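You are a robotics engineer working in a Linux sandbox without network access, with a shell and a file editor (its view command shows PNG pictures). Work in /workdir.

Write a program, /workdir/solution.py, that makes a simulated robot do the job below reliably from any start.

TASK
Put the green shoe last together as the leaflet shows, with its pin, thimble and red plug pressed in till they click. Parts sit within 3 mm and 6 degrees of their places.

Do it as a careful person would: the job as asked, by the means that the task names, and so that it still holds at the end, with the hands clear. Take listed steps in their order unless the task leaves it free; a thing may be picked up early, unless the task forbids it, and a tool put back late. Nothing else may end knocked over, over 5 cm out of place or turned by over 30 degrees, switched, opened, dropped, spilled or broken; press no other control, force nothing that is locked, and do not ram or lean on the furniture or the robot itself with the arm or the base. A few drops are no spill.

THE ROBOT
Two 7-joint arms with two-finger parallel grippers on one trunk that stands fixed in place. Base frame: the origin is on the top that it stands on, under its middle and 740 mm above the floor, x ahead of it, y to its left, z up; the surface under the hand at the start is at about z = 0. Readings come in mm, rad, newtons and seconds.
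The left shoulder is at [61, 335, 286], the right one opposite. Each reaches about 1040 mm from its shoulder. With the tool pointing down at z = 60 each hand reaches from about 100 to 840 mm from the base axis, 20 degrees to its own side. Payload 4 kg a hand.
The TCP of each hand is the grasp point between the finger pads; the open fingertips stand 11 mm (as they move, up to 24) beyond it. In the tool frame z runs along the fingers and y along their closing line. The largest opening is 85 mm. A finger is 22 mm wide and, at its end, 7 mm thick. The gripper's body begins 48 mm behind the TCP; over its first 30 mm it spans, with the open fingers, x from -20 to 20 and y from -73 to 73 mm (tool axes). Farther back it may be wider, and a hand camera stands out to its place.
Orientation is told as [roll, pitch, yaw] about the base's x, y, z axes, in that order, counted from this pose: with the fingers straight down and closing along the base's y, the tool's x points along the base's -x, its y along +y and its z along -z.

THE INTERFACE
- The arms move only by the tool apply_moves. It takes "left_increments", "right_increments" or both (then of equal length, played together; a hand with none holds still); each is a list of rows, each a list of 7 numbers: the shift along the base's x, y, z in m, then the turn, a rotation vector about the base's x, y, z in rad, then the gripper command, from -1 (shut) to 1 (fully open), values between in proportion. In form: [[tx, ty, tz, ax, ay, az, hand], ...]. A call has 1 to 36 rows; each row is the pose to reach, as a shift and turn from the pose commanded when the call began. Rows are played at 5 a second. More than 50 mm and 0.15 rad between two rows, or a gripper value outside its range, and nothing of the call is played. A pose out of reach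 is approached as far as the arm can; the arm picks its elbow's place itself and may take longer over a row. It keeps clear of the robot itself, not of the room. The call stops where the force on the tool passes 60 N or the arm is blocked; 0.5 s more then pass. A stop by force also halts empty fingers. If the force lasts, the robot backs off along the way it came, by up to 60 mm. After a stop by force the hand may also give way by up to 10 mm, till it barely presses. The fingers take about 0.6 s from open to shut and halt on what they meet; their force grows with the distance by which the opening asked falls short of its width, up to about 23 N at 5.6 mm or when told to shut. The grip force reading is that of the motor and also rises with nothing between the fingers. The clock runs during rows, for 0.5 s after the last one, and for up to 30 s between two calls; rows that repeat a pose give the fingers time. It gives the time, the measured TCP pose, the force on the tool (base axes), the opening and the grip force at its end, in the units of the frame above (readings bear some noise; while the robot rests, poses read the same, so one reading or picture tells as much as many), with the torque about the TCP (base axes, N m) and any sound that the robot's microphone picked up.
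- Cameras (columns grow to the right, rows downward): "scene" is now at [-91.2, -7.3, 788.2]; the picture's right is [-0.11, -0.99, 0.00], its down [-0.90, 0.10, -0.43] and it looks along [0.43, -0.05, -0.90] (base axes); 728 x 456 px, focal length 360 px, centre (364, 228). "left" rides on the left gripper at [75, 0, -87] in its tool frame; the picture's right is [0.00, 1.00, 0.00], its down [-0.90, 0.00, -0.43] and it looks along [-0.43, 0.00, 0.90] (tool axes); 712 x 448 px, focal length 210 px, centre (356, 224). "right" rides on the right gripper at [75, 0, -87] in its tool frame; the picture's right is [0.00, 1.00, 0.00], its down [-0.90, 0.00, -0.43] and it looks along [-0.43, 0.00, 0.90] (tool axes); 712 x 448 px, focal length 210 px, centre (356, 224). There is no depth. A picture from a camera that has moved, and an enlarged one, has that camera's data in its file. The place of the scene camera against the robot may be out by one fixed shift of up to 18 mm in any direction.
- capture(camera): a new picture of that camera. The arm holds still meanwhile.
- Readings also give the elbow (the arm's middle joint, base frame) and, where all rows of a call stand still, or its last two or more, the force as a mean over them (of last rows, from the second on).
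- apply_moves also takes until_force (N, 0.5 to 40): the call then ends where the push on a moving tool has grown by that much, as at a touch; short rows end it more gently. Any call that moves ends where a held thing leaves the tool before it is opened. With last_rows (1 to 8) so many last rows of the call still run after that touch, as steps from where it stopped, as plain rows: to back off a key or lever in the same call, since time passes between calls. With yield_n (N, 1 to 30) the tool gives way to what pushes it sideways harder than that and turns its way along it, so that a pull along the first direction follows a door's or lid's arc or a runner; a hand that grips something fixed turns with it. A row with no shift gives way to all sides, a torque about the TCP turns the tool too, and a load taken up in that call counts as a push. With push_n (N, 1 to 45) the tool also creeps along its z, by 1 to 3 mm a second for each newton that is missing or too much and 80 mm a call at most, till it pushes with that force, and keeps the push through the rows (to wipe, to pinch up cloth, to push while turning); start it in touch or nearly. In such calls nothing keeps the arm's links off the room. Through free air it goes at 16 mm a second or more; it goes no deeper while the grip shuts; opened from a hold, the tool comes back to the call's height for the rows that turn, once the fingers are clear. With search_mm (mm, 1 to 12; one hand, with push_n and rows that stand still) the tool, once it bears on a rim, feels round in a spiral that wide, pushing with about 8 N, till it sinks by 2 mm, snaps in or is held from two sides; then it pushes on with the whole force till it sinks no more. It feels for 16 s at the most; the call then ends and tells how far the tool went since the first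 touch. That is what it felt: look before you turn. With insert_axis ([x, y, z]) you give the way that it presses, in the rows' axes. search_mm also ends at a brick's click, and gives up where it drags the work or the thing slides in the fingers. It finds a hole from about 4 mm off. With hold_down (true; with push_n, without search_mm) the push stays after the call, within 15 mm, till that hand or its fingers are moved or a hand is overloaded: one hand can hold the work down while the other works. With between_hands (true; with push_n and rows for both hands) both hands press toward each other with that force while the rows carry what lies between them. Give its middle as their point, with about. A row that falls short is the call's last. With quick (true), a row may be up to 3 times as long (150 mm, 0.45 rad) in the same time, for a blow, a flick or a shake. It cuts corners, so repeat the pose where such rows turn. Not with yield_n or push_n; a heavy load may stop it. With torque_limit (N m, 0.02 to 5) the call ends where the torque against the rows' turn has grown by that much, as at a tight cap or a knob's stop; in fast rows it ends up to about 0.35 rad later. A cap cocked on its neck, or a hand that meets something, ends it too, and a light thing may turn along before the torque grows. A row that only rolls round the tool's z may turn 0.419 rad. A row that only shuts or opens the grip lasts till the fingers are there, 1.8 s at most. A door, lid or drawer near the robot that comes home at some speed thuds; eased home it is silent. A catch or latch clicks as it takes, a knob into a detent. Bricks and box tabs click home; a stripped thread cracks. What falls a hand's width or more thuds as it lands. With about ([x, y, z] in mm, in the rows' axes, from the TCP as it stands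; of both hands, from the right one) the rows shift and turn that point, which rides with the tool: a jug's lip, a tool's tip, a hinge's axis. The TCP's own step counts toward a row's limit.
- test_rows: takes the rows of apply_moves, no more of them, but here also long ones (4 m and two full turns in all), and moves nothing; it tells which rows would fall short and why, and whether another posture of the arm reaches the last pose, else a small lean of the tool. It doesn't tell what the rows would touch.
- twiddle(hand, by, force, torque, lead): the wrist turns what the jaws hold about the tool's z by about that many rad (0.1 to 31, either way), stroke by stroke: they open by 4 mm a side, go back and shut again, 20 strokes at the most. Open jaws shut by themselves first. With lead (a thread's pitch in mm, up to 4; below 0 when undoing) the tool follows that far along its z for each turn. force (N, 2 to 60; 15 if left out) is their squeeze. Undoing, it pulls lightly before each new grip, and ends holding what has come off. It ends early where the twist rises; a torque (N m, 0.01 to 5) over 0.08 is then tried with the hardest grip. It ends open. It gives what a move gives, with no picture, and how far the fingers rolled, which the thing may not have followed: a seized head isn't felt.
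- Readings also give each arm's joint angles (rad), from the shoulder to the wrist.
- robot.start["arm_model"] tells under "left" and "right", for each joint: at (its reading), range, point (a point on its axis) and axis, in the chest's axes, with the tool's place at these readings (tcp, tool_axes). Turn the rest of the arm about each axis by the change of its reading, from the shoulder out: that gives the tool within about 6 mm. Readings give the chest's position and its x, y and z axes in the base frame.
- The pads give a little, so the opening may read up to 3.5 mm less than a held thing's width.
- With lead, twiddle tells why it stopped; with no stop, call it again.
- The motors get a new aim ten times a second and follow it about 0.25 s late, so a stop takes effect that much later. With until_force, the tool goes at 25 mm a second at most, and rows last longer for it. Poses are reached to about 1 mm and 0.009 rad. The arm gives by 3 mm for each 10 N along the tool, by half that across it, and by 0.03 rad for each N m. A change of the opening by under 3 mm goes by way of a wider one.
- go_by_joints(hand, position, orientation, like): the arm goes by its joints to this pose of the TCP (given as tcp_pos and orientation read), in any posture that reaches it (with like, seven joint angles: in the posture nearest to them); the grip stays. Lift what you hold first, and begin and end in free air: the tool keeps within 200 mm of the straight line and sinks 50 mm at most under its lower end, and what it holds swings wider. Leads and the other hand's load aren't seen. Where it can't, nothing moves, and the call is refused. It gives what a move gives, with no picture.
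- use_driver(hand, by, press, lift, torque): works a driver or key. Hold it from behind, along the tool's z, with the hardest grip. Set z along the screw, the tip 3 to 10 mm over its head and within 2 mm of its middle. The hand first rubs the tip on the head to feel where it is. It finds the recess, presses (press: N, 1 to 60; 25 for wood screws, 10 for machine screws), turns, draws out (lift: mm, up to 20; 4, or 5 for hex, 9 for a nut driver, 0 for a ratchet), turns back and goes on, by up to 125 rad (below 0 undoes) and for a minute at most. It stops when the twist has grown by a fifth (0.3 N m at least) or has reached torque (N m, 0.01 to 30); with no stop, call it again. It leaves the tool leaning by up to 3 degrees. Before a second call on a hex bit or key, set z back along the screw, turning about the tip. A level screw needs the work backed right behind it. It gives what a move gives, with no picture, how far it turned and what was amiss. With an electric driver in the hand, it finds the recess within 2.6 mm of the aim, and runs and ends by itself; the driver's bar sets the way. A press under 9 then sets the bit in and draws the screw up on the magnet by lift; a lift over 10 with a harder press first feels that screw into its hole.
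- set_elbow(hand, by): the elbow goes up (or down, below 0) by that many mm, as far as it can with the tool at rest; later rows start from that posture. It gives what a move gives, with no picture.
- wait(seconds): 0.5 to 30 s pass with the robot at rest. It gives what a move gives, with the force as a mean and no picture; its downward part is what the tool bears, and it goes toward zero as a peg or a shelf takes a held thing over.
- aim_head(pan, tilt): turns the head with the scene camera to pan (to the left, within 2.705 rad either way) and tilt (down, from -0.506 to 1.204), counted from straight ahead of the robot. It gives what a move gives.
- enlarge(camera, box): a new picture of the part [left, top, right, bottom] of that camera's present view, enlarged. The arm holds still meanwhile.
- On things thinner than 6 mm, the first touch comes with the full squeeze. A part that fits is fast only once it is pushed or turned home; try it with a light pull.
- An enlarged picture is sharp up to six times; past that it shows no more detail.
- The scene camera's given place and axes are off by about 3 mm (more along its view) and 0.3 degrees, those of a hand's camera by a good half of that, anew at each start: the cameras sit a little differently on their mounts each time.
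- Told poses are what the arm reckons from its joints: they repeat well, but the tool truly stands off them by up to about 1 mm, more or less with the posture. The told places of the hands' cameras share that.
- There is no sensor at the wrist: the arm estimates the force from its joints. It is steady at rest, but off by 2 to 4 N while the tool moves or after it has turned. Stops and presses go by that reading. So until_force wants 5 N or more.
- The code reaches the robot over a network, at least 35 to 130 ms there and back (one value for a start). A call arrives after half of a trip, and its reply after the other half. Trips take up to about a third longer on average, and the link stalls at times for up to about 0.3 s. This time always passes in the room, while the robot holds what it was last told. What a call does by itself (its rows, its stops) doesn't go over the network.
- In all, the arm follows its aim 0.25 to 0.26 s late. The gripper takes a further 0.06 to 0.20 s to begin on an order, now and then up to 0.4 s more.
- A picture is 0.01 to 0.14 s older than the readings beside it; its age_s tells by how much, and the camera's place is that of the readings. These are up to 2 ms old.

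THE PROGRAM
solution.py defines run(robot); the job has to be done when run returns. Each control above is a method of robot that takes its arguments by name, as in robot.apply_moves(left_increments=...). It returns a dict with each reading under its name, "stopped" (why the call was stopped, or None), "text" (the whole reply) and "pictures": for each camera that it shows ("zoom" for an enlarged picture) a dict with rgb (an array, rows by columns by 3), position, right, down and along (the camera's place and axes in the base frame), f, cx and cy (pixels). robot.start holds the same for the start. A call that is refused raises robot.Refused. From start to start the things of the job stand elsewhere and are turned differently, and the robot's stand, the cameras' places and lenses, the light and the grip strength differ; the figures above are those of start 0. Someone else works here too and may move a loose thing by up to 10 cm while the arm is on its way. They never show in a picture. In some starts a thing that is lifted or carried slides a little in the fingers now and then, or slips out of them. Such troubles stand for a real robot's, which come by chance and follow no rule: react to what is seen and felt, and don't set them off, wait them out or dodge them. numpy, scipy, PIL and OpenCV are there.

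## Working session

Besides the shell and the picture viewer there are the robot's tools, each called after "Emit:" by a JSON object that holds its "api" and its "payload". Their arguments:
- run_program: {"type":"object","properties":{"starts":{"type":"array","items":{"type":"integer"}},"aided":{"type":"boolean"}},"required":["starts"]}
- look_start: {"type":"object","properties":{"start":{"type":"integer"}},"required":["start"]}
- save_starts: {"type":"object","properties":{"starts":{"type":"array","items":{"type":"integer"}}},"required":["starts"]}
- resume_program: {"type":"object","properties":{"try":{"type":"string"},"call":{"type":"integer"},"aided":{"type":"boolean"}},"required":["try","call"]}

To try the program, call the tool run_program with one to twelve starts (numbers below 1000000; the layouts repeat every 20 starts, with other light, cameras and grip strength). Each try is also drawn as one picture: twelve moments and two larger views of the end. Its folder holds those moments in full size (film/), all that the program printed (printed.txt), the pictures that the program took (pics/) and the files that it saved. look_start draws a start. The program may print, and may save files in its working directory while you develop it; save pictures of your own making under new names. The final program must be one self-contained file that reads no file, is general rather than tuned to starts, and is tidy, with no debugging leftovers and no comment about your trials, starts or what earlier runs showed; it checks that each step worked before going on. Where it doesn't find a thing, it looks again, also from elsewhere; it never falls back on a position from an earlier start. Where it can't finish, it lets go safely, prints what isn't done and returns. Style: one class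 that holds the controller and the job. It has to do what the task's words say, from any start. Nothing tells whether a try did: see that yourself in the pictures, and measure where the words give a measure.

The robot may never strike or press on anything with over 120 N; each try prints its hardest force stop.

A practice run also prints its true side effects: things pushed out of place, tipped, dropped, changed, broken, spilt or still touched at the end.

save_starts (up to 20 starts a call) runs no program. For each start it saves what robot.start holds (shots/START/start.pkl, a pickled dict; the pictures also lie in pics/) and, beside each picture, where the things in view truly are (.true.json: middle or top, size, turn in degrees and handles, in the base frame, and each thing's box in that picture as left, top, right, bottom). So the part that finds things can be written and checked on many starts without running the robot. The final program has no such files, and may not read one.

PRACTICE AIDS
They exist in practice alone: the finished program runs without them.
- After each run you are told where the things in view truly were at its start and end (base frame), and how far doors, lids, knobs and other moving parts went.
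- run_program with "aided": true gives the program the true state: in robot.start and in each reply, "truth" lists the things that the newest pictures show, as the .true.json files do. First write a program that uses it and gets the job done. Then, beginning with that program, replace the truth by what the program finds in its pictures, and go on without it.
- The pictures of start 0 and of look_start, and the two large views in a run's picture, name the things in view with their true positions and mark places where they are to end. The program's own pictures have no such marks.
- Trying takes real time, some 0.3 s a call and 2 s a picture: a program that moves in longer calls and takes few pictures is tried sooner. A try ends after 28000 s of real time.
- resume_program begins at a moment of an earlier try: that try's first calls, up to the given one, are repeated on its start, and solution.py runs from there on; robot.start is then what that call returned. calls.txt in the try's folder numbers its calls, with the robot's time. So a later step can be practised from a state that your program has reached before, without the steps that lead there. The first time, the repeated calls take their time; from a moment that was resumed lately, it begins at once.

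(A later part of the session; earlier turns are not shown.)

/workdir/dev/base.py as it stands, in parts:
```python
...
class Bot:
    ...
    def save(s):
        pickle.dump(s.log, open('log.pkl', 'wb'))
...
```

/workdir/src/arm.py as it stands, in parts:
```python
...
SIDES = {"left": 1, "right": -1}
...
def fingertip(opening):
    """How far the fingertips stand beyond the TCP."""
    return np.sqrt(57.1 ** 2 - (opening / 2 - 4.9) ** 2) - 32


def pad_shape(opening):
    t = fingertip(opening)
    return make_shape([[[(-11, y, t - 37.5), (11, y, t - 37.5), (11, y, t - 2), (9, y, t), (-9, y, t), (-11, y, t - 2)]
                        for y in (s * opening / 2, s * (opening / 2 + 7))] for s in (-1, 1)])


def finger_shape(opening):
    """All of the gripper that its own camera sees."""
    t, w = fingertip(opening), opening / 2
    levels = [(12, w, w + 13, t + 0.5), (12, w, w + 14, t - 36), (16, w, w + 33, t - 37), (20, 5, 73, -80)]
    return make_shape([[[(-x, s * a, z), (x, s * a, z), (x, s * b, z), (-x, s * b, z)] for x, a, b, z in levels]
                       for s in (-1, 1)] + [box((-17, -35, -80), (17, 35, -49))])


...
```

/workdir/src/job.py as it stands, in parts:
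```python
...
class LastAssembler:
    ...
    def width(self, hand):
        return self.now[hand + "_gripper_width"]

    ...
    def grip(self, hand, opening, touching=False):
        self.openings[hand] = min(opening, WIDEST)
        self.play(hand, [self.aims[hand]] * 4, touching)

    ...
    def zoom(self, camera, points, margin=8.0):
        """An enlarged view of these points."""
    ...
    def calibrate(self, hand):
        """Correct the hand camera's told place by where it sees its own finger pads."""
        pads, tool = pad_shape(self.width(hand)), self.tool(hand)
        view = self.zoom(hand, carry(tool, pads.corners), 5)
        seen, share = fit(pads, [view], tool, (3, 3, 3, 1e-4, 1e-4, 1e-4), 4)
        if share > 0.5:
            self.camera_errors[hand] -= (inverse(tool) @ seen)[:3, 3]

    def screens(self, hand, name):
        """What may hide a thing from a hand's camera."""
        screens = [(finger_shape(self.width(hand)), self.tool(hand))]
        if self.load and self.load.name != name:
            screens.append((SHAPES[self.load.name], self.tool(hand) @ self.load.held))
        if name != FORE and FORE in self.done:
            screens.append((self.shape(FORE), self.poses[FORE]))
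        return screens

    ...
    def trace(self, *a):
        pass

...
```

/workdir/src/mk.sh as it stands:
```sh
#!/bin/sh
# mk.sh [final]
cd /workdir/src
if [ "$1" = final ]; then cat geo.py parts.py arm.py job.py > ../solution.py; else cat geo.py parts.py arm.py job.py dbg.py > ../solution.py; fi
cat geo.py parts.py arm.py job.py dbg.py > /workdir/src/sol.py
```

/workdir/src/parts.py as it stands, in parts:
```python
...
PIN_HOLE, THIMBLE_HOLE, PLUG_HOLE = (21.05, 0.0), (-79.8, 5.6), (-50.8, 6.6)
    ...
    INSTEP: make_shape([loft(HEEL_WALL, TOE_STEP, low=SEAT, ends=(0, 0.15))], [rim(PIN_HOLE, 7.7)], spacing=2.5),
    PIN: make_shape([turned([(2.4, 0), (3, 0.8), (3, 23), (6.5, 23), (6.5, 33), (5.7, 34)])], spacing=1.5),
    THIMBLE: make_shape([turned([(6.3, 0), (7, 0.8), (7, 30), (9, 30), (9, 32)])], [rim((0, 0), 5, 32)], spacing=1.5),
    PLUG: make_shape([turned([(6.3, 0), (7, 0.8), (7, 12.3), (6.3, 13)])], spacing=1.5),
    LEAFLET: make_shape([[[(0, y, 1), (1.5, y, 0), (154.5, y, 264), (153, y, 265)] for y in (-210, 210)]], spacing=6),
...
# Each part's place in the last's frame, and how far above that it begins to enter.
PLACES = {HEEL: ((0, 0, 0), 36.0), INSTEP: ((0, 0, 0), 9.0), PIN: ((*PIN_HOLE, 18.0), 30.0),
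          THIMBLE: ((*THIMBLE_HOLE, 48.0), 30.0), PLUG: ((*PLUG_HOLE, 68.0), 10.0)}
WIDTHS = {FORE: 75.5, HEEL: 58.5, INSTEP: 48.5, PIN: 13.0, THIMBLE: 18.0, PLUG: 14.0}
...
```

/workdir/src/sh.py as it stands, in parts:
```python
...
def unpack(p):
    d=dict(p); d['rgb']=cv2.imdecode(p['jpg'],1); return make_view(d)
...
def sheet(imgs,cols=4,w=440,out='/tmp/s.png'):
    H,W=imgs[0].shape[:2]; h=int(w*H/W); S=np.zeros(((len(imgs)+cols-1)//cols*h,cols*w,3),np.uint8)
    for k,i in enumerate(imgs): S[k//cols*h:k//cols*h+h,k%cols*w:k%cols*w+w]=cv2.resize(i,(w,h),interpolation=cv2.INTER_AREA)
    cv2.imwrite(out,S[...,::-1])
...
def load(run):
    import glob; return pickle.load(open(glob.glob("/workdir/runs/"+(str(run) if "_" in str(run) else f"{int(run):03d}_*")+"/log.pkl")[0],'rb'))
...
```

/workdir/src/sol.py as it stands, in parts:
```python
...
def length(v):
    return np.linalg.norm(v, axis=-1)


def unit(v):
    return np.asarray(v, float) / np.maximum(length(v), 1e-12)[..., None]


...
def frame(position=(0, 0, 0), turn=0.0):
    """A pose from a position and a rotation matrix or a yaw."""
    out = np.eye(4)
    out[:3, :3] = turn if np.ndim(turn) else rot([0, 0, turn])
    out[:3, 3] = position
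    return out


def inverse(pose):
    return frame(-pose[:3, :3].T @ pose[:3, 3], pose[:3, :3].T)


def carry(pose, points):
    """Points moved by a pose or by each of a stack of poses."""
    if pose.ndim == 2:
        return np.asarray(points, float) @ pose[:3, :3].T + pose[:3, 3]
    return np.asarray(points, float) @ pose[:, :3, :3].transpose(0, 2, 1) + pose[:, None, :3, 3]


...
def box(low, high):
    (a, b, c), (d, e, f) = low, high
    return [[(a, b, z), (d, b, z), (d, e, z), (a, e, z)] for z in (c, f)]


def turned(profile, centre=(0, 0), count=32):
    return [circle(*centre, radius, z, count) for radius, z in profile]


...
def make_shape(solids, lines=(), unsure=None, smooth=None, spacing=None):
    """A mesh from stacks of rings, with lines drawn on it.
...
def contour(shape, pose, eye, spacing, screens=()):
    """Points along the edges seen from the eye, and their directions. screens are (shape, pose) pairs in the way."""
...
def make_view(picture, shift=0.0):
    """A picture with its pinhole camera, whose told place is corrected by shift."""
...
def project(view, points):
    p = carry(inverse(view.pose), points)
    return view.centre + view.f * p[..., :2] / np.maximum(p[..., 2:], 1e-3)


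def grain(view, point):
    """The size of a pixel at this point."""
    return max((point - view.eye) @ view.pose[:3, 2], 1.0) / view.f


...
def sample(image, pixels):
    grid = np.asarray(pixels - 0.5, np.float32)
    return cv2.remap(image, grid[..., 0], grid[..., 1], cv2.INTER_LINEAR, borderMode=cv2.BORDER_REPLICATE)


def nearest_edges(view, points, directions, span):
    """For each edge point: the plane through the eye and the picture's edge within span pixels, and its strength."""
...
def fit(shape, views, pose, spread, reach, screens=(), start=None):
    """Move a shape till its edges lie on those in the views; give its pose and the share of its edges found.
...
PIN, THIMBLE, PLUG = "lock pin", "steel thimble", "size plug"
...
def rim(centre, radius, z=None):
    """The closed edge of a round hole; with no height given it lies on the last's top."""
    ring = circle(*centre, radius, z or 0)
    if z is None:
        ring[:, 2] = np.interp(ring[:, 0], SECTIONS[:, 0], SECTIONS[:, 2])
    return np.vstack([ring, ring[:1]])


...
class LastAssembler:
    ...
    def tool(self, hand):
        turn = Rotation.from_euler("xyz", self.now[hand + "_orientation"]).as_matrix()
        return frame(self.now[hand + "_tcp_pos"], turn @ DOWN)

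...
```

View /tmp/s.png

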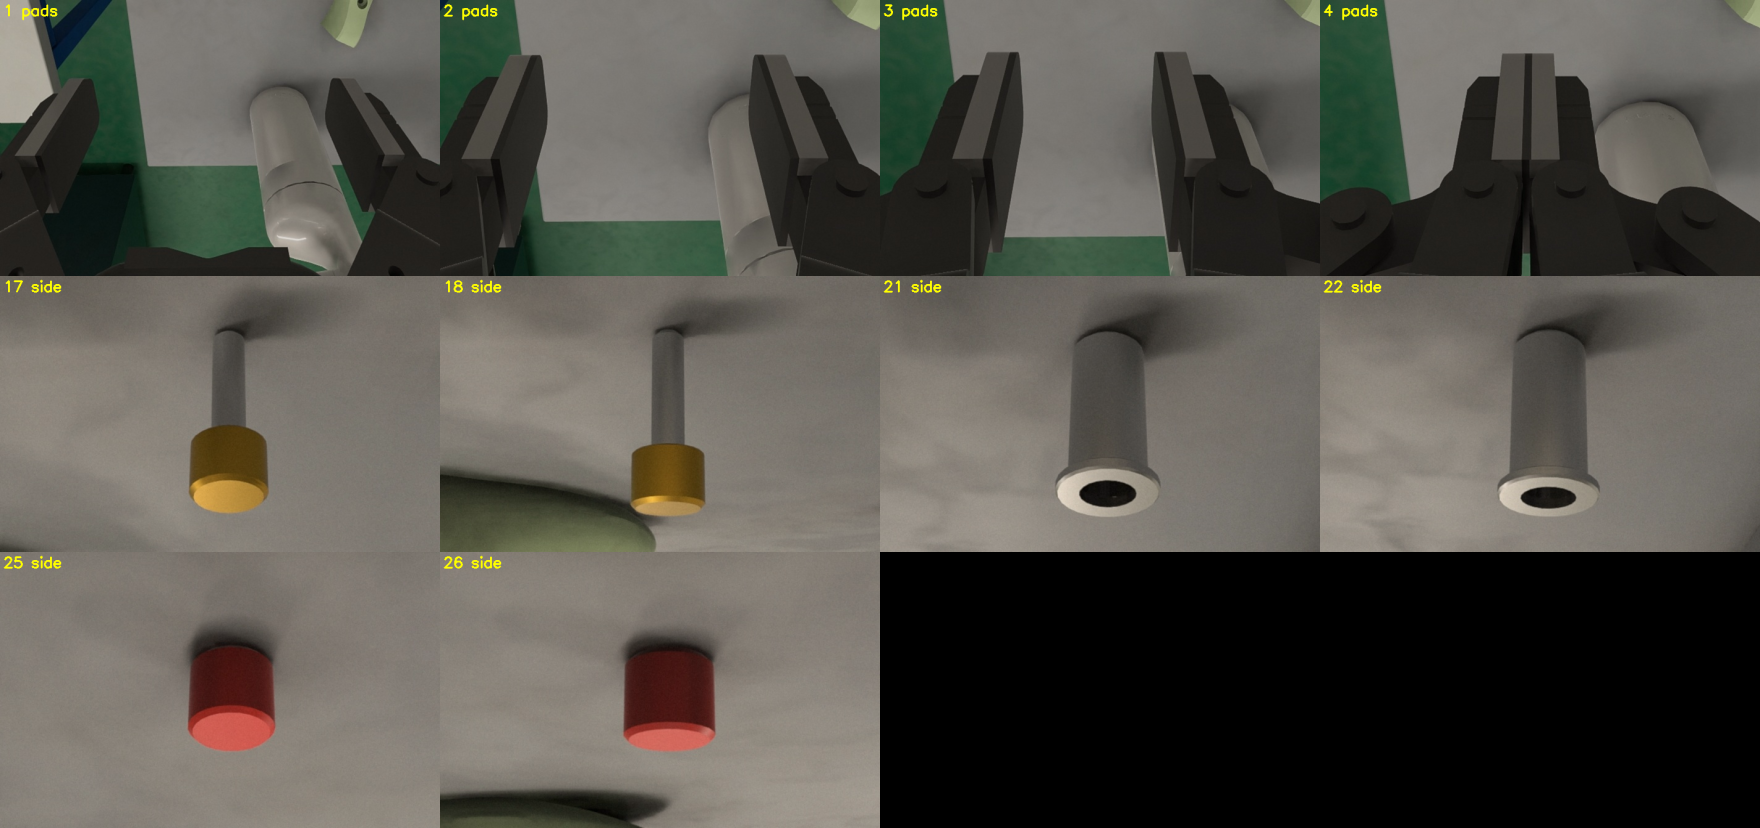

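```bash
cd /workdir/src; cat > padfit.py <<'EOF'
from sh import *
import glob
def slab(w,inner=1.0,outer=7.0,dt=0.0,L=37.5):
    t=fingertip(w)+dt
    lines=[[(11,s*(w/2+a),z) for a,z in ((inner,t),(outer,t),(outer,t-L),(inner,t-L),(inner,t))] for s in (-1,1)]
    return lines
def linefit(v,tool,lines,off0):
    P=[];D=[];K=[]
    for ln in lines:
        ln=np.array(ln)
        for k,(a,b) in enumerate(zip(ln[:-1],ln[1:])):
            n=int(length(b-a)/0.6); s=np.linspace(.12,.88,n)[:,None]; P+=list(a+s*(b-a)); D+=[unit(b-a)]*n; K+=[k]*n
    P,D,K=np.array(P),np.array(D),np.array(K); R=tool[:3,:3]
    best=None
    for y0 in (-2,-1,0,1,2):
      for x0 in (-1.5,1.5):
        off=np.array([x0,y0,0.])
        for near in (2,2,1.5,1,.7,.5,.5):
            p=carry(tool,P+off); pl,st=nearest_edges(v,p,D@R.T,max(2.5,near/grain(v,p.mean(0))))
            miss=np.sum(pl*(p-v.eye),1); w=st/(1+(miss/(.35*near))**2)**2; J=pl@R
            off=off-np.linalg.solve(J.T@(J*w[:,None])+np.eye(3)*.05,J.T@(w*miss)+.05*off)
        sc=np.mean(np.minimum(1,3*st)*(abs(miss)<.3))
        if best is None or sc>best[0]:
            sg=np.where(K%2==1,np.sign(P[:,1])*J[:,1],J[:,2])
            best=sc,off,[np.median((-miss/sg)[(K==k)&(st>.3)]) if ((K==k)&(st>.3)).any() else np.nan for k in range(4)]
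    return best
if __name__=='__main__':
  res=[]
  for f in sorted(glob.glob('../runs/011_*')):
    L=load(f.split('/')[-1])
    for h in SIDES:
        row=[]
        for l in L:
            if l['tag']=='pads' and l['hand']==h:
                sc,off,rr=linefit(unpack(l['pic']),l['tool'],slab(l['w']),0); row.append(np.r_[sc,off,rr,l['w']])
        res.append(row)
  res=np.array(res); np.save('/tmp/padres.npy',res)
  print('share',res[:,:,0].round(2).T); d=res[:,:,1:4]-res[:,2:3,1:4]
  print('median off',np.median(res[:,:,1:4],0).round(2),'std',res[:,:,1:4].std(0).round(2)); print('diff to w30: med',np.median(d,0).round(2),'std',d.std(0).round(2)); print('edge res tip,outer,base,inner',np.nanmedian(res[:,:,4:8],0).round(2), res[:,:,8].mean(0))
EOF
python3 padfit.py
```

```text
share [[0.61 0.58 0.57 0.68 0.56 0.63 0.58 0.67 0.6  0.58 0.57 0.59 0.55 0.74 0.53 0.59 0.59 0.54 0.59 0.54 0.5  0.56 0.57 0.56]
 [0.55 0.65 0.51 0.55 0.66 0.67 0.63 0.66 0.58 0.65 0.7  0.67 0.65 0.6  0.56 0.66 0.72 0.7  0.71 0.53 0.48 0.61 0.57 0.65]
 [0.61 0.71 0.51 0.61 0.69 0.73 0.63 0.73 0.67 0.65 0.65 0.69 0.66 0.58 0.6  0.73 0.68 0.61 0.67 0.62 0.44 0.61 0.52 0.54]
 [0.64 0.69 0.57 0.65 0.68 0.62 0.68 0.64 0.53 0.7  0.64 0.72 0.68 0.61 0.73 0.69 0.76 0.52 0.71 0.59 0.72 0.65 0.71 0.64]]
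median off [[-0.52  0.22 -1.  ]
 [-0.3   0.11 -1.36]
 [-0.89 -0.11 -0.8 ]
 [-4.85 -0.33  3.46]] std [[1.84 1.41 1.46]
 [1.61 1.54 1.45]
 [1.45 1.24 1.67]
 [1.99 1.31 2.02]]
diff to w30: med [[ 0.75  0.31 -0.14]
 [ 0.64  0.19 -0.94]
 [ 0.    0.    0.  ]
 [-3.98  0.06  4.38]] std [[2.66 1.83 2.18]
 [2.08 1.26 1.68]
 [0.   0.   0.  ]
 [2.19 0.72 2.42]]
edge res tip,outer,base,inner [[-0.05  0.    0.   -0.  ]
 [-0.01  0.01 -0.01 -0.02]
 [ 0.01  0.01 -0.   -0.  ]
 [-0.23 -0.25  0.17 -0.15]] [85.20833333 50.20833333 30.2125      0.        ]
```

```bash
cd /workdir/src; python3 - <<'EOF'
from sh import *
L=load('011_start15'); ims=[]
for l in L:
    if l['tag']=='pads' and l['hand']=='right' and l['w']<60 and not 20<l['w']<40:
        v=unpack(l['pic']); k=12
        ys=np.arange(-22,22,1/k)+(l['w']/2 if l['w']>1 else 0)+.5/k; zs=np.arange(32,-24,-1/k)-.5/k
        Y,Z=np.meshgrid(ys,zs); P=np.dstack([np.full(Y.shape,11.),Y,Z])
        im=sample(v.rgb,project(v,carry(l['tool'],P.reshape(-1,3))).reshape(*Y.shape,2))
        im=np.clip(im*2.0,0,255).astype(np.uint8)
        for z in range(-20,31,5): r=int((32-z)*k); im[r,::4]=(255,255,0); cv2.putText(im,str(z),(0,r),0,.5,(255,255,0))
        for y in range(-20,21,5): c=int((y+22)*k); im[::4,c]=(255,255,0); cv2.putText(im,str(y),(c,12),0,.5,(255,255,0))
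        ims.append(im); print(l['w'],fingertip(l['w']))
cv2.imwrite('/tmp/s.png',np.hstack(ims)[...,::-1])
EOF
```

```text
49.9 21.464076724469862
0.0 24.88936631744108
```

View /tmp/s.png

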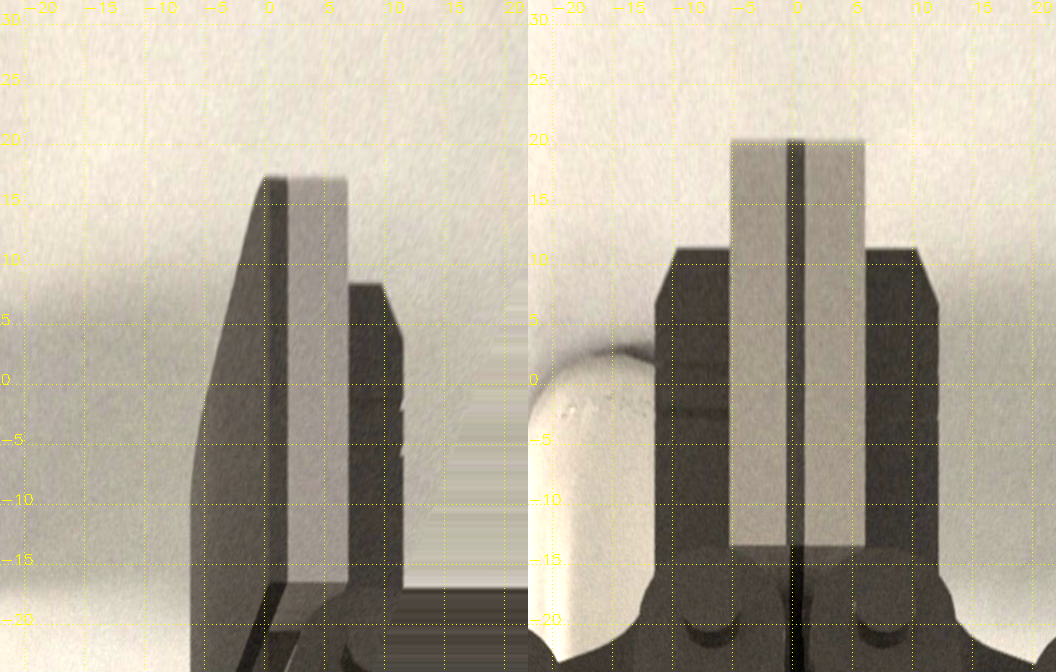

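```bash
cd /workdir/src; python3 - <<'EOF'
s=open('padfit.py').read()
s=s.replace("inner=1.0,outer=7.0,dt=0.0,L=37.5):","inner=1.85,outer=6.85,dt=-4.4,L=33.6):\n    if w<1: w=-2.3; dt+=.25")
open('padfit.py','w').write(s)
EOF
python3 padfit.py; python3 -c "
import numpy as np; r=np.load('/tmp/padres.npy'); print(r[:6,:,1:4].round(1).reshape(6,-1))"
```

```text
share [[0.97 0.91 1.   0.96 1.   0.88 0.99 0.91 0.78 0.94 0.96 0.95 0.98 0.99 0.97 0.88 0.96 0.89 0.97 0.97 0.99 0.97 0.96 0.94]
 [0.97 1.   0.98 0.99 1.   0.98 1.   0.99 0.97 0.99 0.99 1.   0.99 0.96 0.99 0.99 0.97 0.99 0.99 1.   1.   0.99 0.94 1.  ]
 [0.96 0.93 0.94 1.   1.   1.   0.97 1.   0.94 1.   0.98 1.   0.94 0.93 1.   1.   0.97 0.97 0.98 1.   0.95 1.   0.93 1.  ]
 [1.   1.   1.   1.   1.   1.   1.   1.   0.78 1.   1.   1.   1.   1.   1.   1.   1.   1.   1.   1.   1.   0.99 1.   1.  ]]
median off [[-0.05 -0.57  0.01]
 [ 0.06 -0.52 -0.08]
 [-0.18 -0.59  0.1 ]
 [ 0.58 -0.32 -1.4 ]] std [[1.28 1.24 1.97]
 [1.08 1.4  2.32]
 [1.09 1.4  2.24]
 [1.   1.35 2.17]]
diff to w30: med [[ 0.45 -0.   -0.3 ]
 [ 0.21  0.   -0.09]
 [ 0.    0.    0.  ]
 [ 0.78 -0.   -1.42]] std [[0.67 0.5  1.54]
 [0.18 0.05 0.31]
 [0.   0.   0.  ]
 [0.28 1.28 0.4 ]]
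edge res tip,outer,base,inner [[ 0.25  0.06 -0.03 -0.05]
 [ 0.35  0.04 -0.09 -0.04]
 [ 0.43  0.04 -0.1  -0.06]
 [ 0.14 -0.04 -0.08  0.07]] [85.20833333 50.20833333 30.2125      0.        ]
[[-1.3 -1.4  0.2 -1.7 -1.4  0.1 -1.8 -1.5 -0.1 -0.8 -1.4 -1.7]
 [-0.6  0.3 -0.  -0.4  0.3  0.6 -1.2  0.5  1.3  0.   0.4 -0.5]
 [-0.   1.7 -0.7 -0.2  1.8 -0.8 -0.6  1.8  0.3  0.2  1.7 -1.8]
 [ 0.5 -2.3 -0.6  0.5 -2.3 -1.   0.6 -2.3 -1.2  0.7 -2.2 -1.8]
 [ 1.5  0.1 -1.9  1.2  0.1 -2.   0.9  0.2 -1.5  1.4  0.1 -2.8]
 [-1.7 -0.8 -1.  -1.5 -0.8  4.  -1.5 -0.9  3.7 -0.7 -0.8  2.3]]
```

```bash
cd /workdir/src; python3 - <<'EOF'
s=open('arm.py').read()
a=s.index('def pad_shape'); b=s.index('def finger_shape')
s=s[:a]+'''def pad_shape(opening):
    """The light faces that the two fingers turn to the hand's camera."""
    t, w = fingertip(opening), opening / 2
    return make_shape([box((10.99, y, t - 38.05), (11, y + 5, t - 4.1)) for y in (w + 1.85, -w - 6.85)])


'''+s[b:]
open('arm.py','w').write(s)
s=open('job.py').read()
a=s.index('        pads, tool = pad_shape'); b=s.index('    def screens')
s=s[:a]+'''        self.grip(hand, 50)
        pads, tool = pad_shape(self.width(hand)), self.tool(hand)
        view = self.zoom(hand, carry(tool, pads.corners))
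        seen, share = max((fit(pads, [view], tool, (4, 4, 4, 1e-4, 1e-4, 1e-4), 2.5, start=tool @ frame((x, y, x)))
                           for x, y in product((-2.5, 0, 2.5), (-3, -1, 1, 3))), key=lambda result: result[1])
        self.trace("calibrate", hand, share, *-(inverse(tool) @ seen)[:3, 3])
        if share > 0.7:
            self.camera_errors[hand] -= (inverse(tool) @ seen)[:3, 3]

'''+s[b:]
open('job.py','w').write(s)
EOF
./mk.sh; cat > prof.py <<'EOF'
from sh import *
import glob
def cal(l):
    v=unpack(l['pic']); tool=l['tool']; pads=pad_shape(l['w'])
    seen,share=max((fit(pads,[v],tool,(4,4,4,1e-4,1e-4,1e-4),2.5,start=tool@frame((x,y,x))) for x,y in product((-2.5,0,2.5),(-3,-1,1,3))),key=lambda r:r[1])
    return -(inverse(tool)@seen)[:3,3],share
out=[]
for f in sorted(glob.glob('../runs/011_*')):
    for l in load(f.split('/')[-1]):
        if l['tag']=='pads' and 45<l['w']<55: o,sh=cal(l); out.append([*o,sh])
out=np.array(out); print(out.mean(0).round(2),out.std(0).round(2),out[:,3].min(), abs(out[:,:3]+np.load('/tmp/padres.npy')[:,1,1:4]).max(0))
L=load('011_start15'); off=[cal(l)[0] for l in L if l['tag']=='pads' and 45<l['w']<55 and l['hand']=='right'][0]; print(off)
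PROF={PIN:[(2.4,0),(3,.8),(3,23),(6.5,23),(6.5,33),(5.7,34)],THIMBLE:[(6.3,0),(7,.8),(7,30),(9,30),(9,31.6),(8.6,32)],PLUG:[(6.3,0),(7,.8),(7,12.3),(6.3,13)]}
for n,pr in PROF.items():
    pr=np.array(pr,float); V=[]; bore=5.0
    for l in L:
        if l['tag']=='side' and l['name']==n:
            d=dict(l['pic']); d['rgb']=cv2.imdecode(d['jpg'],1); V.append([make_view(d,l['tool'][:3,:3]@off),l['T'],l['tool']])
    for it in range(7):
        S=make_shape([turned(pr,count=64)],[rim((0,0),bore,pr[-1,1])] if n==THIMBLE else []); K=len(pr); N=2*K+1+3*len(V); A=np.zeros((N,N)); b=np.zeros(N); sh=[]
        for i,x in enumerate(V):
            v=x[0]; T,s_=fit(S,[v],x[1],(3,3,3,1e-4,1e-4,1e-4) if abs(x[2][2,0])>.3 else (3,3,.05,1e-4,1e-4,1e-4),3 if it==0 else 1); x[1]=T; sh.append(round(s_,2))
            p,d=contour(S,T,v.eye,.25); pl,st=nearest_edges(v,p,d,max(2.5,.5/grain(v,p[0]))); miss=np.sum(pl*(p-v.eye),1); w=st/(1+(miss/.2)**2)**2
            q=carry(inverse(T),p); rz=np.c_[length(q[:,:2]),q[:,2]]; rad=unit(q*(1,1,0))@T[:3,:3].T; J=np.zeros((len(p),N))
            for j in range(len(p)):
                t=np.clip(np.sum((rz[j]-pr[:-1])*(pr[1:]-pr[:-1]),1)/np.sum((pr[1:]-pr[:-1])**2,1),0,1); dist=length(pr[:-1]+t[:,None]*(pr[1:]-pr[:-1])-rz[j]); k=dist.argmin()
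                if dist[k]>1: J[j,2*K]=pl[j]@rad[j]; J[j,2*K-1]=pl[j,2]
                else:
                    for kk,ww in ((k,1-t[k]),(k+1,t[k])): J[j,2*kk]+=ww*(pl[j]@rad[j]); J[j,2*kk+1]+=ww*pl[j,2]
            J[:,2*K+1+3*i:2*K+4+3*i]=pl; A+=J.T@(J*w[:,None]); b+=J.T@(w*miss)
        reg=np.r_[np.full(2*K+1,3.),np.full(3*len(V),30.)]; reg[1]=1e4; dx=-np.linalg.solve(A+np.diag(reg),b); pr+=dx[:2*K].reshape(K,2); bore+=dx[2*K]
    print(n,pr.round(2).tolist(),round(bore,2),sh,[x[1][:3,3].round(1).tolist() for x in V])
EOF
python3 prof.py
```

```text
[0.17 0.39 0.09 1.  ] [1.08 1.4  2.37 0.  ] 0.9881942868232727 [0.06683796 0.00583915 0.67895699]
[ 0.39527655 -0.33585297 -0.58085131]
lock pin [[2.34, -0.0], [2.98, 0.65], [3.04, 23.0], [6.49, 23.99], [6.49, 32.97], [5.76, 33.9]] 5.0 [np.float32(0.99), np.float32(0.99), np.float32(1.0), np.float32(1.0)] [[432.6, -138.1, -0.0], [432.9, -136.8, -0.0], [432.9, -138.1, 0.2], [433.2, -137.9, 0.5]]
steel thimble [[6.0, 0.0], [6.97, 0.93], [7.06, 30.0], [9.07, 30.1], [8.73, 31.52], [8.66, 31.94]] 4.88 [np.float32(0.96), np.float32(0.98), np.float32(0.99), np.float32(0.98)] [[460.1, -232.8, -0.0], [460.4, -231.6, -0.0], [460.2, -232.8, 0.3], [460.7, -233.1, 0.2]]
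size plug [[6.02, -0.0], [7.02, 0.97], [7.04, 12.13], [6.3, 13.05]] 5.0 [np.float32(0.98), np.float32(0.96), np.float32(0.99), np.float32(0.97)] [[280.1, -224.9, 0.0], [281.5, -224.8, -0.0], [280.3, -224.6, -0.3], [280.5, -224.9, 0.1]]
```

```bash
cd /workdir/src; python3 - <<'EOF'
s=open('parts.py').read()
s=s.replace("[(2.4, 0), (3, 0.8), (3, 23), (6.5, 23), (6.5, 33), (5.7, 34)]","[(2.35, 0), (3, 0.65), (3, 24), (6.5, 24), (6.5, 33), (5.75, 33.9)]")
s=s.replace("make_shape([turned([(6.3, 0), (7, 0.8), (7, 30), (9, 30), (9, 32)])], [rim((0, 0), 5, 32)], spacing=1.5)","make_shape([turned([(6, 0), (7, 0.95), (7, 30), (9.05, 30), (8.7, 31.95)])], [rim((0, 0), 4.9, 31.95)],\n                        spacing=1.5)")
s=s.replace("[(6.3, 0), (7, 0.8), (7, 12.3), (6.3, 13)]","[(6.1, 0), (7, 0.95), (7, 12.1), (6.25, 13)]")
s=s.replace("""PIN: ((*PIN_HOLE, 18.0), 30.0),
          THIMBLE: ((*THIMBLE_HOLE, 48.0), 30.0), PLUG: ((*PLUG_HOLE, 68.0), 10.0)}""","""PIN: ((*PIN_HOLE, 24.0), 21.0),
          THIMBLE: ((*THIMBLE_HOLE, 48.0), 30.0), PLUG: ((*PLUG_HOLE, 67.5), 10.5)}""")
open('parts.py','w').write(s)
EOF
./mk.sh; python3 - <<'EOF'
from sh import *
L=load(10); ims=[unpack(l['pic']).rgb for l in L[:5]]
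L=load('011_start27'); ims+=[unpack(l['pic']).rgb for l in L if l['tag'] in ('whole','tile')]
sheet([ims[k] for k in (0,3,4,5,8,9)],3,600)
EOF
```

```text
(no output)
```

View /tmp/s.png

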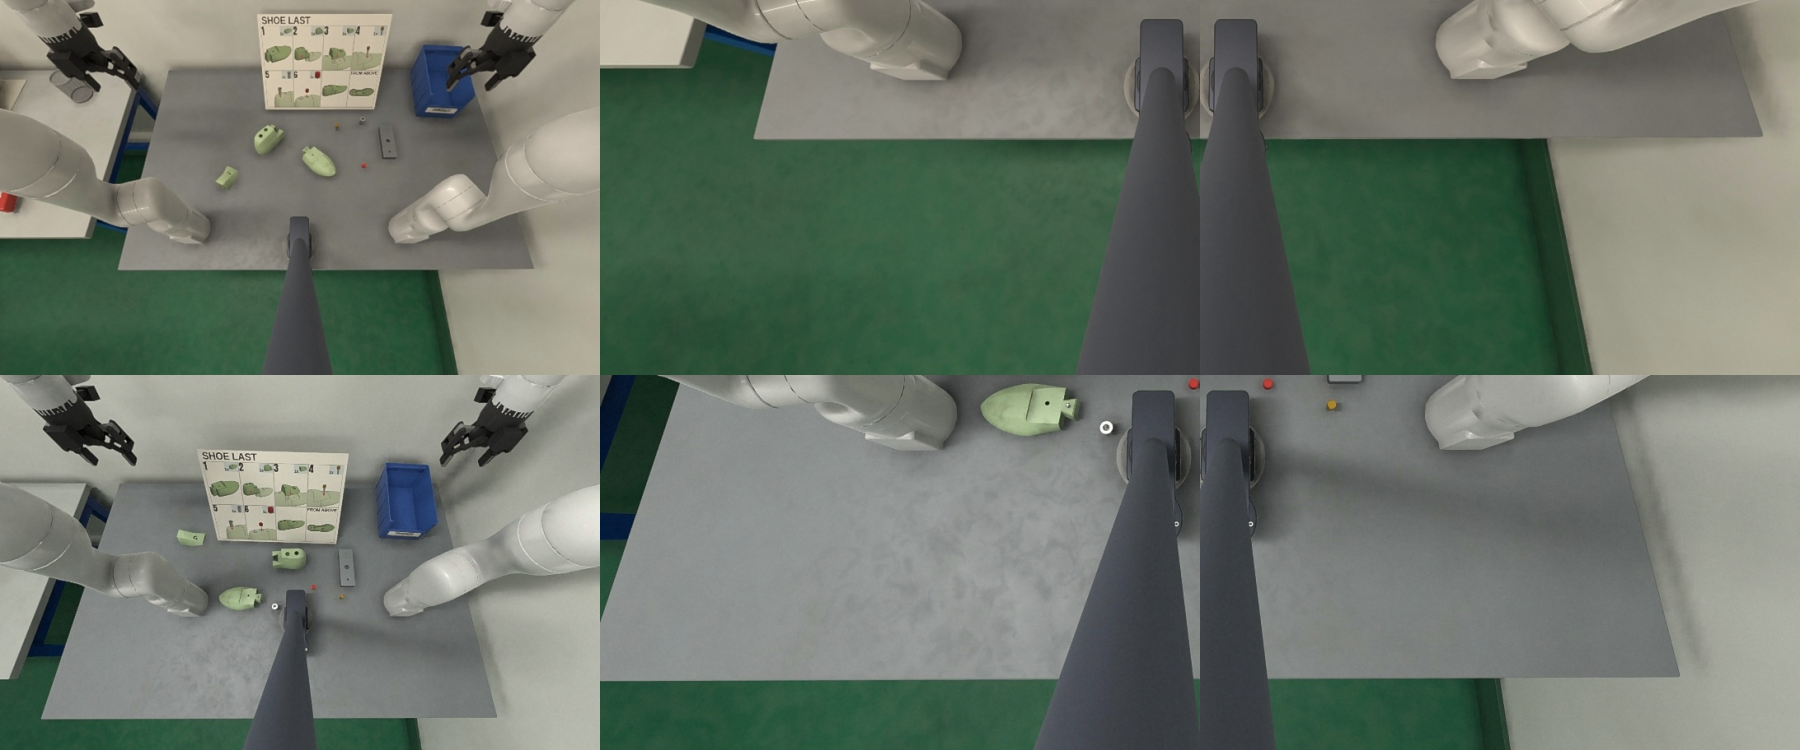

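```bash
cd /workdir; ls; ls src runs; wc -l src/*.py; cat mk.sh; cat src/geo.py
```

```text
dev
pics
runs
shots
solution.py
src
start0
runs:
002_start3
003_start3
004_start15
004_start18
005_start15
006_start15
007_start15
008_start15
009_start15
010_start15
011_start15
011_start20
011_start21
011_start22
011_start23
011_start24
011_start25
011_start26
011_start27
011_start28
011_start29
011_start30

src:
arm.py
dbg.py
geo.py
job.py
mk.sh
padfit.py
parts.py
plan0.py
prof.py
sh.py
sol.py
x1.py
   118 src/arm.py
    50 src/dbg.py
   278 src/geo.py
   480 src/job.py
    40 src/padfit.py
   100 src/parts.py
    20 src/plan0.py
    32 src/prof.py
    25 src/sh.py
  1026 src/sol.py
    22 src/x1.py
  2191 total
"""Puts the green shoe last together: heel part, instep block, pin, thimble and plug, in the leaflet's order.

Things are found by matching models of them to the edges in the pictures. Lengths are in mm, poses are 4 x 4 matrices.
"""
from itertools import product
from types import SimpleNamespace

import cv2
import numpy as np
from scipy.spatial import cKDTree
from scipy.spatial.transform import Rotation

UP = np.array([0.0, 0.0, 1.0])


# ---------------------------------------------------------------- geometry

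def length(v):
    return np.linalg.norm(v, axis=-1)


def unit(v):
    return np.asarray(v, float) / np.maximum(length(v), 1e-12)[..., None]


def rot(vector):
    return Rotation.from_rotvec(np.array(vector, float)).as_matrix()


def rotvec(matrix):
    return Rotation.from_matrix(matrix[:3, :3]).as_rotvec()


def frame(position=(0, 0, 0), turn=0.0):
    """A pose from a position and a rotation matrix or a yaw."""
    out = np.eye(4)
    out[:3, :3] = turn if np.ndim(turn) else rot([0, 0, turn])
    out[:3, 3] = position
    return out


def inverse(pose):
    return frame(-pose[:3, :3].T @ pose[:3, 3], pose[:3, :3].T)


def carry(pose, points):
    """Points moved by a pose or by each of a stack of poses."""
    if pose.ndim == 2:
        return np.asarray(points, float) @ pose[:3, :3].T + pose[:3, 3]
    return np.asarray(points, float) @ pose[:, :3, :3].transpose(0, 2, 1) + pose[:, None, :3, 3]


def shifted(pose, shift):
    return frame(pose[:3, 3] + shift, pose[:3, :3])


def yaw_of(matrix):
    return np.arctan2(matrix[1, 0] - matrix[0, 1], matrix[0, 0] + matrix[1, 1])


def lean_of(pose):
    return np.arccos(np.clip(pose[2, 2], -1, 1))


def wrap(angle):
    return (angle + np.pi) % (2 * np.pi) - np.pi


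def turns(count):
    return np.arange(count) * 2 * np.pi / count


# ---------------------------------------------------------------- shapes

def circle(x, y, radius, z, count=24):
    return np.c_[x + radius * np.cos(turns(count)), y + radius * np.sin(turns(count)), np.full(count, float(z))]


def box(low, high):
    (a, b, c), (d, e, f) = low, high
    return [[(a, b, z), (d, b, z), (d, e, z), (a, e, z)] for z in (c, f)]


def turned(profile, centre=(0, 0), count=32):
    return [circle(*centre, radius, z, count) for radius, z in profile]


def surface_points(triangles, spacing):
    """Points spread evenly over the triangles."""
    points = []
    for a, b, c in triangles:
        n, m = (int(max(length(u), length(v)) / spacing * 1.5) + 2 for u, v in ((b - a, c - a), (c - b, c - b)))
        s, t = np.linspace(0, 1, n)[:, None, None], np.linspace(0, 1, m)[None, :, None]
        points.append((a + s * (b - a + t * (c - b))).reshape(-1, 3))
    points = np.vstack(points)
    return points[np.unique((points / spacing).round(), axis=0, return_index=True)[1]]


def make_shape(solids, lines=(), unsure=None, smooth=None, spacing=None):
    """A mesh from stacks of rings, with lines drawn on it.

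    unsure picks the edge points that do not show, smooth the creases that are really rounded.
    """
    points, faces, drawn = [], [], []
    for rings in solids:
        count, size = np.shape(rings)[:2]
        index = len(points) + np.arange(count * size).reshape(count, size)
        points.extend(np.reshape(rings, (-1, 3)))
        after = np.roll(index, -1, 1)
        mesh = [np.stack([index[:-1], after[:-1], after[1:]], -1), np.stack([index[:-1], after[1:], index[1:]], -1)]
        for end in (index[0][::-1], index[-1]):
            a, b = end[:size // 2], end[::-1][:size // 2]
            mesh += [np.stack([a[:-1], a[1:], b[1:]], -1), np.stack([a[:-1], b[1:], b[:-1]], -1)]
        mesh = np.vstack([m.reshape(-1, 3) for m in mesh])
        faces.append(mesh if np.linalg.det(np.array(points)[mesh]).sum() > 0 else mesh[:, ::-1])
    for line in lines:
        index = len(points) + np.arange(len(line))
        points.extend(line)
        drawn.extend(zip(index[:-1], index[1:]))
    points = np.array(points, float)
    _, first, same = np.unique(points.round(5), axis=0, return_index=True, return_inverse=True)
    faces = first[same.ravel()][np.vstack(faces)]
    a, b, c = points[faces].transpose(1, 0, 2)
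    normals = np.cross(b - a, c - a)
    faces, normals = faces[length(normals) > 1e-6], unit(normals[length(normals) > 1e-6])
    neighbours = {}
    for number, face in enumerate(faces):
        for k in range(3):
            neighbours.setdefault(tuple(sorted((face[k], face[k - 1]))), []).append(number)
    edges = np.array(list(neighbours) + drawn)
    sides = np.array([(f[0], f[-1]) for f in neighbours.values()] + [(-1, -1)] * len(drawn))
    sharp = np.sum(normals[sides[:, 0]] * normals[sides[:, 1]], 1) < 0.83
    if smooth:
        sharp &= ~smooth(points[edges].mean(1))
    corners = points[np.unique(faces)]
    middle = (corners.min(0) + corners.max(0)) / 2
    return SimpleNamespace(triangles=points[faces], normals=normals, edges=points[edges], sides=sides, sharp=sharp,
                           drawn=sides[:, 0] < 0, unsure=unsure, corners=corners, middle=middle,
                           radius=length(corners - middle).max(),
                           cloud=surface_points(points[faces], spacing) if spacing else corners)


def facing(shape, eye):
    return np.sum((eye - shape.triangles[:, 0]) * shape.normals, 1) > 0


def covered(shape, eye, points):
    """Which of the points the shape hides from the eye."""
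    front = facing(shape, eye)
    a, b, c = (shape.triangles[front] - eye).transpose(1, 0, 2)
    sight = points - eye
    inside = (sight @ np.cross(a, b).T < 0) & (sight @ np.cross(b, c).T < 0) & (sight @ np.cross(c, a).T < 0)
    ray, face = np.nonzero(inside)
    normals = shape.normals[front][face]
    share = np.sum(a[face] * normals, 1) / np.minimum(np.sum(sight[ray] * normals, 1), -1e-9)
    out = np.zeros(len(points), bool)
    out[ray[(1 - share) * length(sight[ray]) > 1.2]] = True
    return out


def contour(shape, pose, eye, spacing, screens=()):
    """Points along the edges seen from the eye, and their directions. screens are (shape, pose) pairs in the way."""
    own_eye = carry(inverse(pose), eye)
    one, two = facing(shape, own_eye)[shape.sides.T]
    chosen = np.nonzero(shape.drawn | (one != two) | (one & two & shape.sharp))[0]
    a, b = shape.edges[chosen].transpose(1, 0, 2)
    ends = np.cumsum(length(b - a) * np.where(shape.drawn[chosen], 2.0, 1.0))
    marks = np.arange(spacing / 2, ends[-1], spacing)
    which, starts = np.searchsorted(ends, marks), np.r_[0, ends[:-1]]
    points = a[which] + (b - a)[which] * ((marks - starts[which]) / (ends - starts)[which])[:, None]
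    seen = ~covered(shape, own_eye, points)
    if shape.unsure:
        seen &= ~shape.unsure(points) | shape.drawn[chosen][which]
    points = carry(pose, points)
    for other, place in screens:
        seen &= ~covered(other, carry(inverse(place), eye), carry(inverse(place), points))
    return points[seen], unit(b - a)[which][seen] @ pose[:3, :3].T


# ---------------------------------------------------------------- pictures

def camera_pose(picture):
    axes = np.array([picture["right"], picture["down"], picture["along"]], float).T
    return frame(picture["position"], Rotation.from_matrix(axes).as_matrix())


def make_view(picture, shift=0.0):
    """A picture with its pinhole camera, whose told place is corrected by shift."""
    pose = shifted(camera_pose(picture), shift)
    rgb = np.ascontiguousarray(picture["rgb"])
    r, g, b = cv2.GaussianBlur(rgb.astype(np.float32), (0, 0), 0.9).transpose(2, 0, 1)
    return SimpleNamespace(pose=pose, eye=pose[:3, 3], f=picture["f"], centre=np.array([picture["cx"], picture["cy"]]),
                           size=np.array(rgb.shape[1::-1]), rgb=rgb,
                           tones=np.dstack([(r + g + b) / 3, 2 * (g - b), 1.5 * (r - g)]))


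def project(view, points):
    p = carry(inverse(view.pose), points)
    return view.centre + view.f * p[..., :2] / np.maximum(p[..., 2:], 1e-3)


def grain(view, point):
    """The size of a pixel at this point."""
    return max((point - view.eye) @ view.pose[:3, 2], 1.0) / view.f


def rays(view, pixels):
    p = (np.asarray(pixels, float) - view.centre) / view.f
    return np.concatenate([p, np.ones_like(p[..., :1])], -1) @ view.pose[:3, :3].T


def on_level(view, pixels, z):
    """Where the pixels' rays come down to the height z."""
    sight = rays(view, pixels)
    return view.eye + sight * (z - view.eye[2]) / np.minimum(sight[..., 2:], -1e-6)


def in_picture(view, pixels, margin=0):
    return np.all((pixels > margin) & (pixels < view.size - margin), -1)


def sample(image, pixels):
    grid = np.asarray(pixels - 0.5, np.float32)
    return cv2.remap(image, grid[..., 0], grid[..., 1], cv2.INTER_LINEAR, borderMode=cv2.BORDER_REPLICATE)


def nearest_edges(view, points, directions, span):
    """For each edge point: the plane through the eye and the picture's edge within span pixels, and its strength."""
    pixels = project(view, points)
    along = unit(project(view, points + 0.1 * directions) - pixels)
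    across = np.c_[-along[:, 1], along[:, 0]]
    steps = np.arange(-np.ceil(span) - 2, np.ceil(span) + 3)
    line = pixels[:, None] + steps[None, :, None] * across[:, None]
    profile = sum(sample(view.tones, line + k * along[:, None]) for k in (-3, -1.5, 0, 1.5, 3)) / 5
    slope = length(profile[:, 2:] - profile[:, :-2]) / (profile[..., :1].mean(1) + 14)
    peak = (slope[:, 1:-1] >= slope[:, 2:]) & (slope[:, 1:-1] >= slope[:, :-2])
    merit = np.sqrt(slope[:, 1:-1]) * peak * np.exp(-1.2 * (steps[2:-2] / span) ** 2)
    best, rows = merit.argmax(1), np.arange(len(points))
    before, top, after = (slope[rows, best + k] for k in range(3))
    shift = steps[2:-2][best] + np.clip(0.5 * (before - after) / np.minimum(before - 2 * top + after, -1e-6), -1, 1)
    found = pixels + shift[:, None] * across
    strength = np.clip((top - 0.022) / 0.07, 0, 1) * (merit[rows, best] > 0) * in_picture(view, found, 3)
    return unit(np.cross(rays(view, found), rays(view, found + along))), strength


def fit(shape, views, pose, spread, reach, screens=(), start=None):
    """Move a shape till its edges lie on those in the views; give its pose and the share of its edges found.

    spread is the doubt about the given pose (along and about the base's axes, at the shape's middle) and reach is
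    how far from start, or else from that pose, the edges are looked for.
    """
    prior, stiffness, share = pose, np.diag(np.asarray(spread, float) ** -2), 0.0
    pose = prior if start is None else start
    for near in np.r_[reach, np.geomspace(reach, 0.7, 4 + int(2 * np.log2(max(reach, 1)))), 0.7]:
        middle = carry(pose, shape.middle)
        matrix, hits = stiffness.copy(), []
        pull = stiffness @ np.r_[middle - carry(prior, shape.middle), rotvec(pose @ inverse(prior))]
        for view in views:
            points, directions = contour(shape, pose, view.eye, shape.radius / 45, screens)
            seen, pixel = in_picture(view, project(view, points), 4), grain(view, middle)
            if seen.sum() < 12:
                continue
            points = points[seen]
            planes, strength = nearest_edges(view, points, directions[seen], max(2.5, near / pixel))
            miss = np.sum(planes * (points - view.eye), 1)
            weight = strength / (1 + (miss / max(0.35 * near, pixel)) ** 2) ** 2 / (0.5 + 3 * pixel) ** 2
            slopes = np.c_[planes, np.cross(points - middle, planes)]
            matrix += slopes.T @ (slopes * weight[:, None])
            pull += slopes.T @ (weight * miss)
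            hits.append(np.minimum(1, 3 * strength) * (abs(miss) < 0.3 + pixel))
        if not hits:
            return pose, 0.0
        step = -np.linalg.solve(matrix, pull)
        turn = rot(step[3:])
        pose = frame(middle + step[:3] - turn @ middle, turn) @ pose
        share = np.concatenate(hits).mean()
    return pose, share
cat: mk.sh: No such file or directory
```

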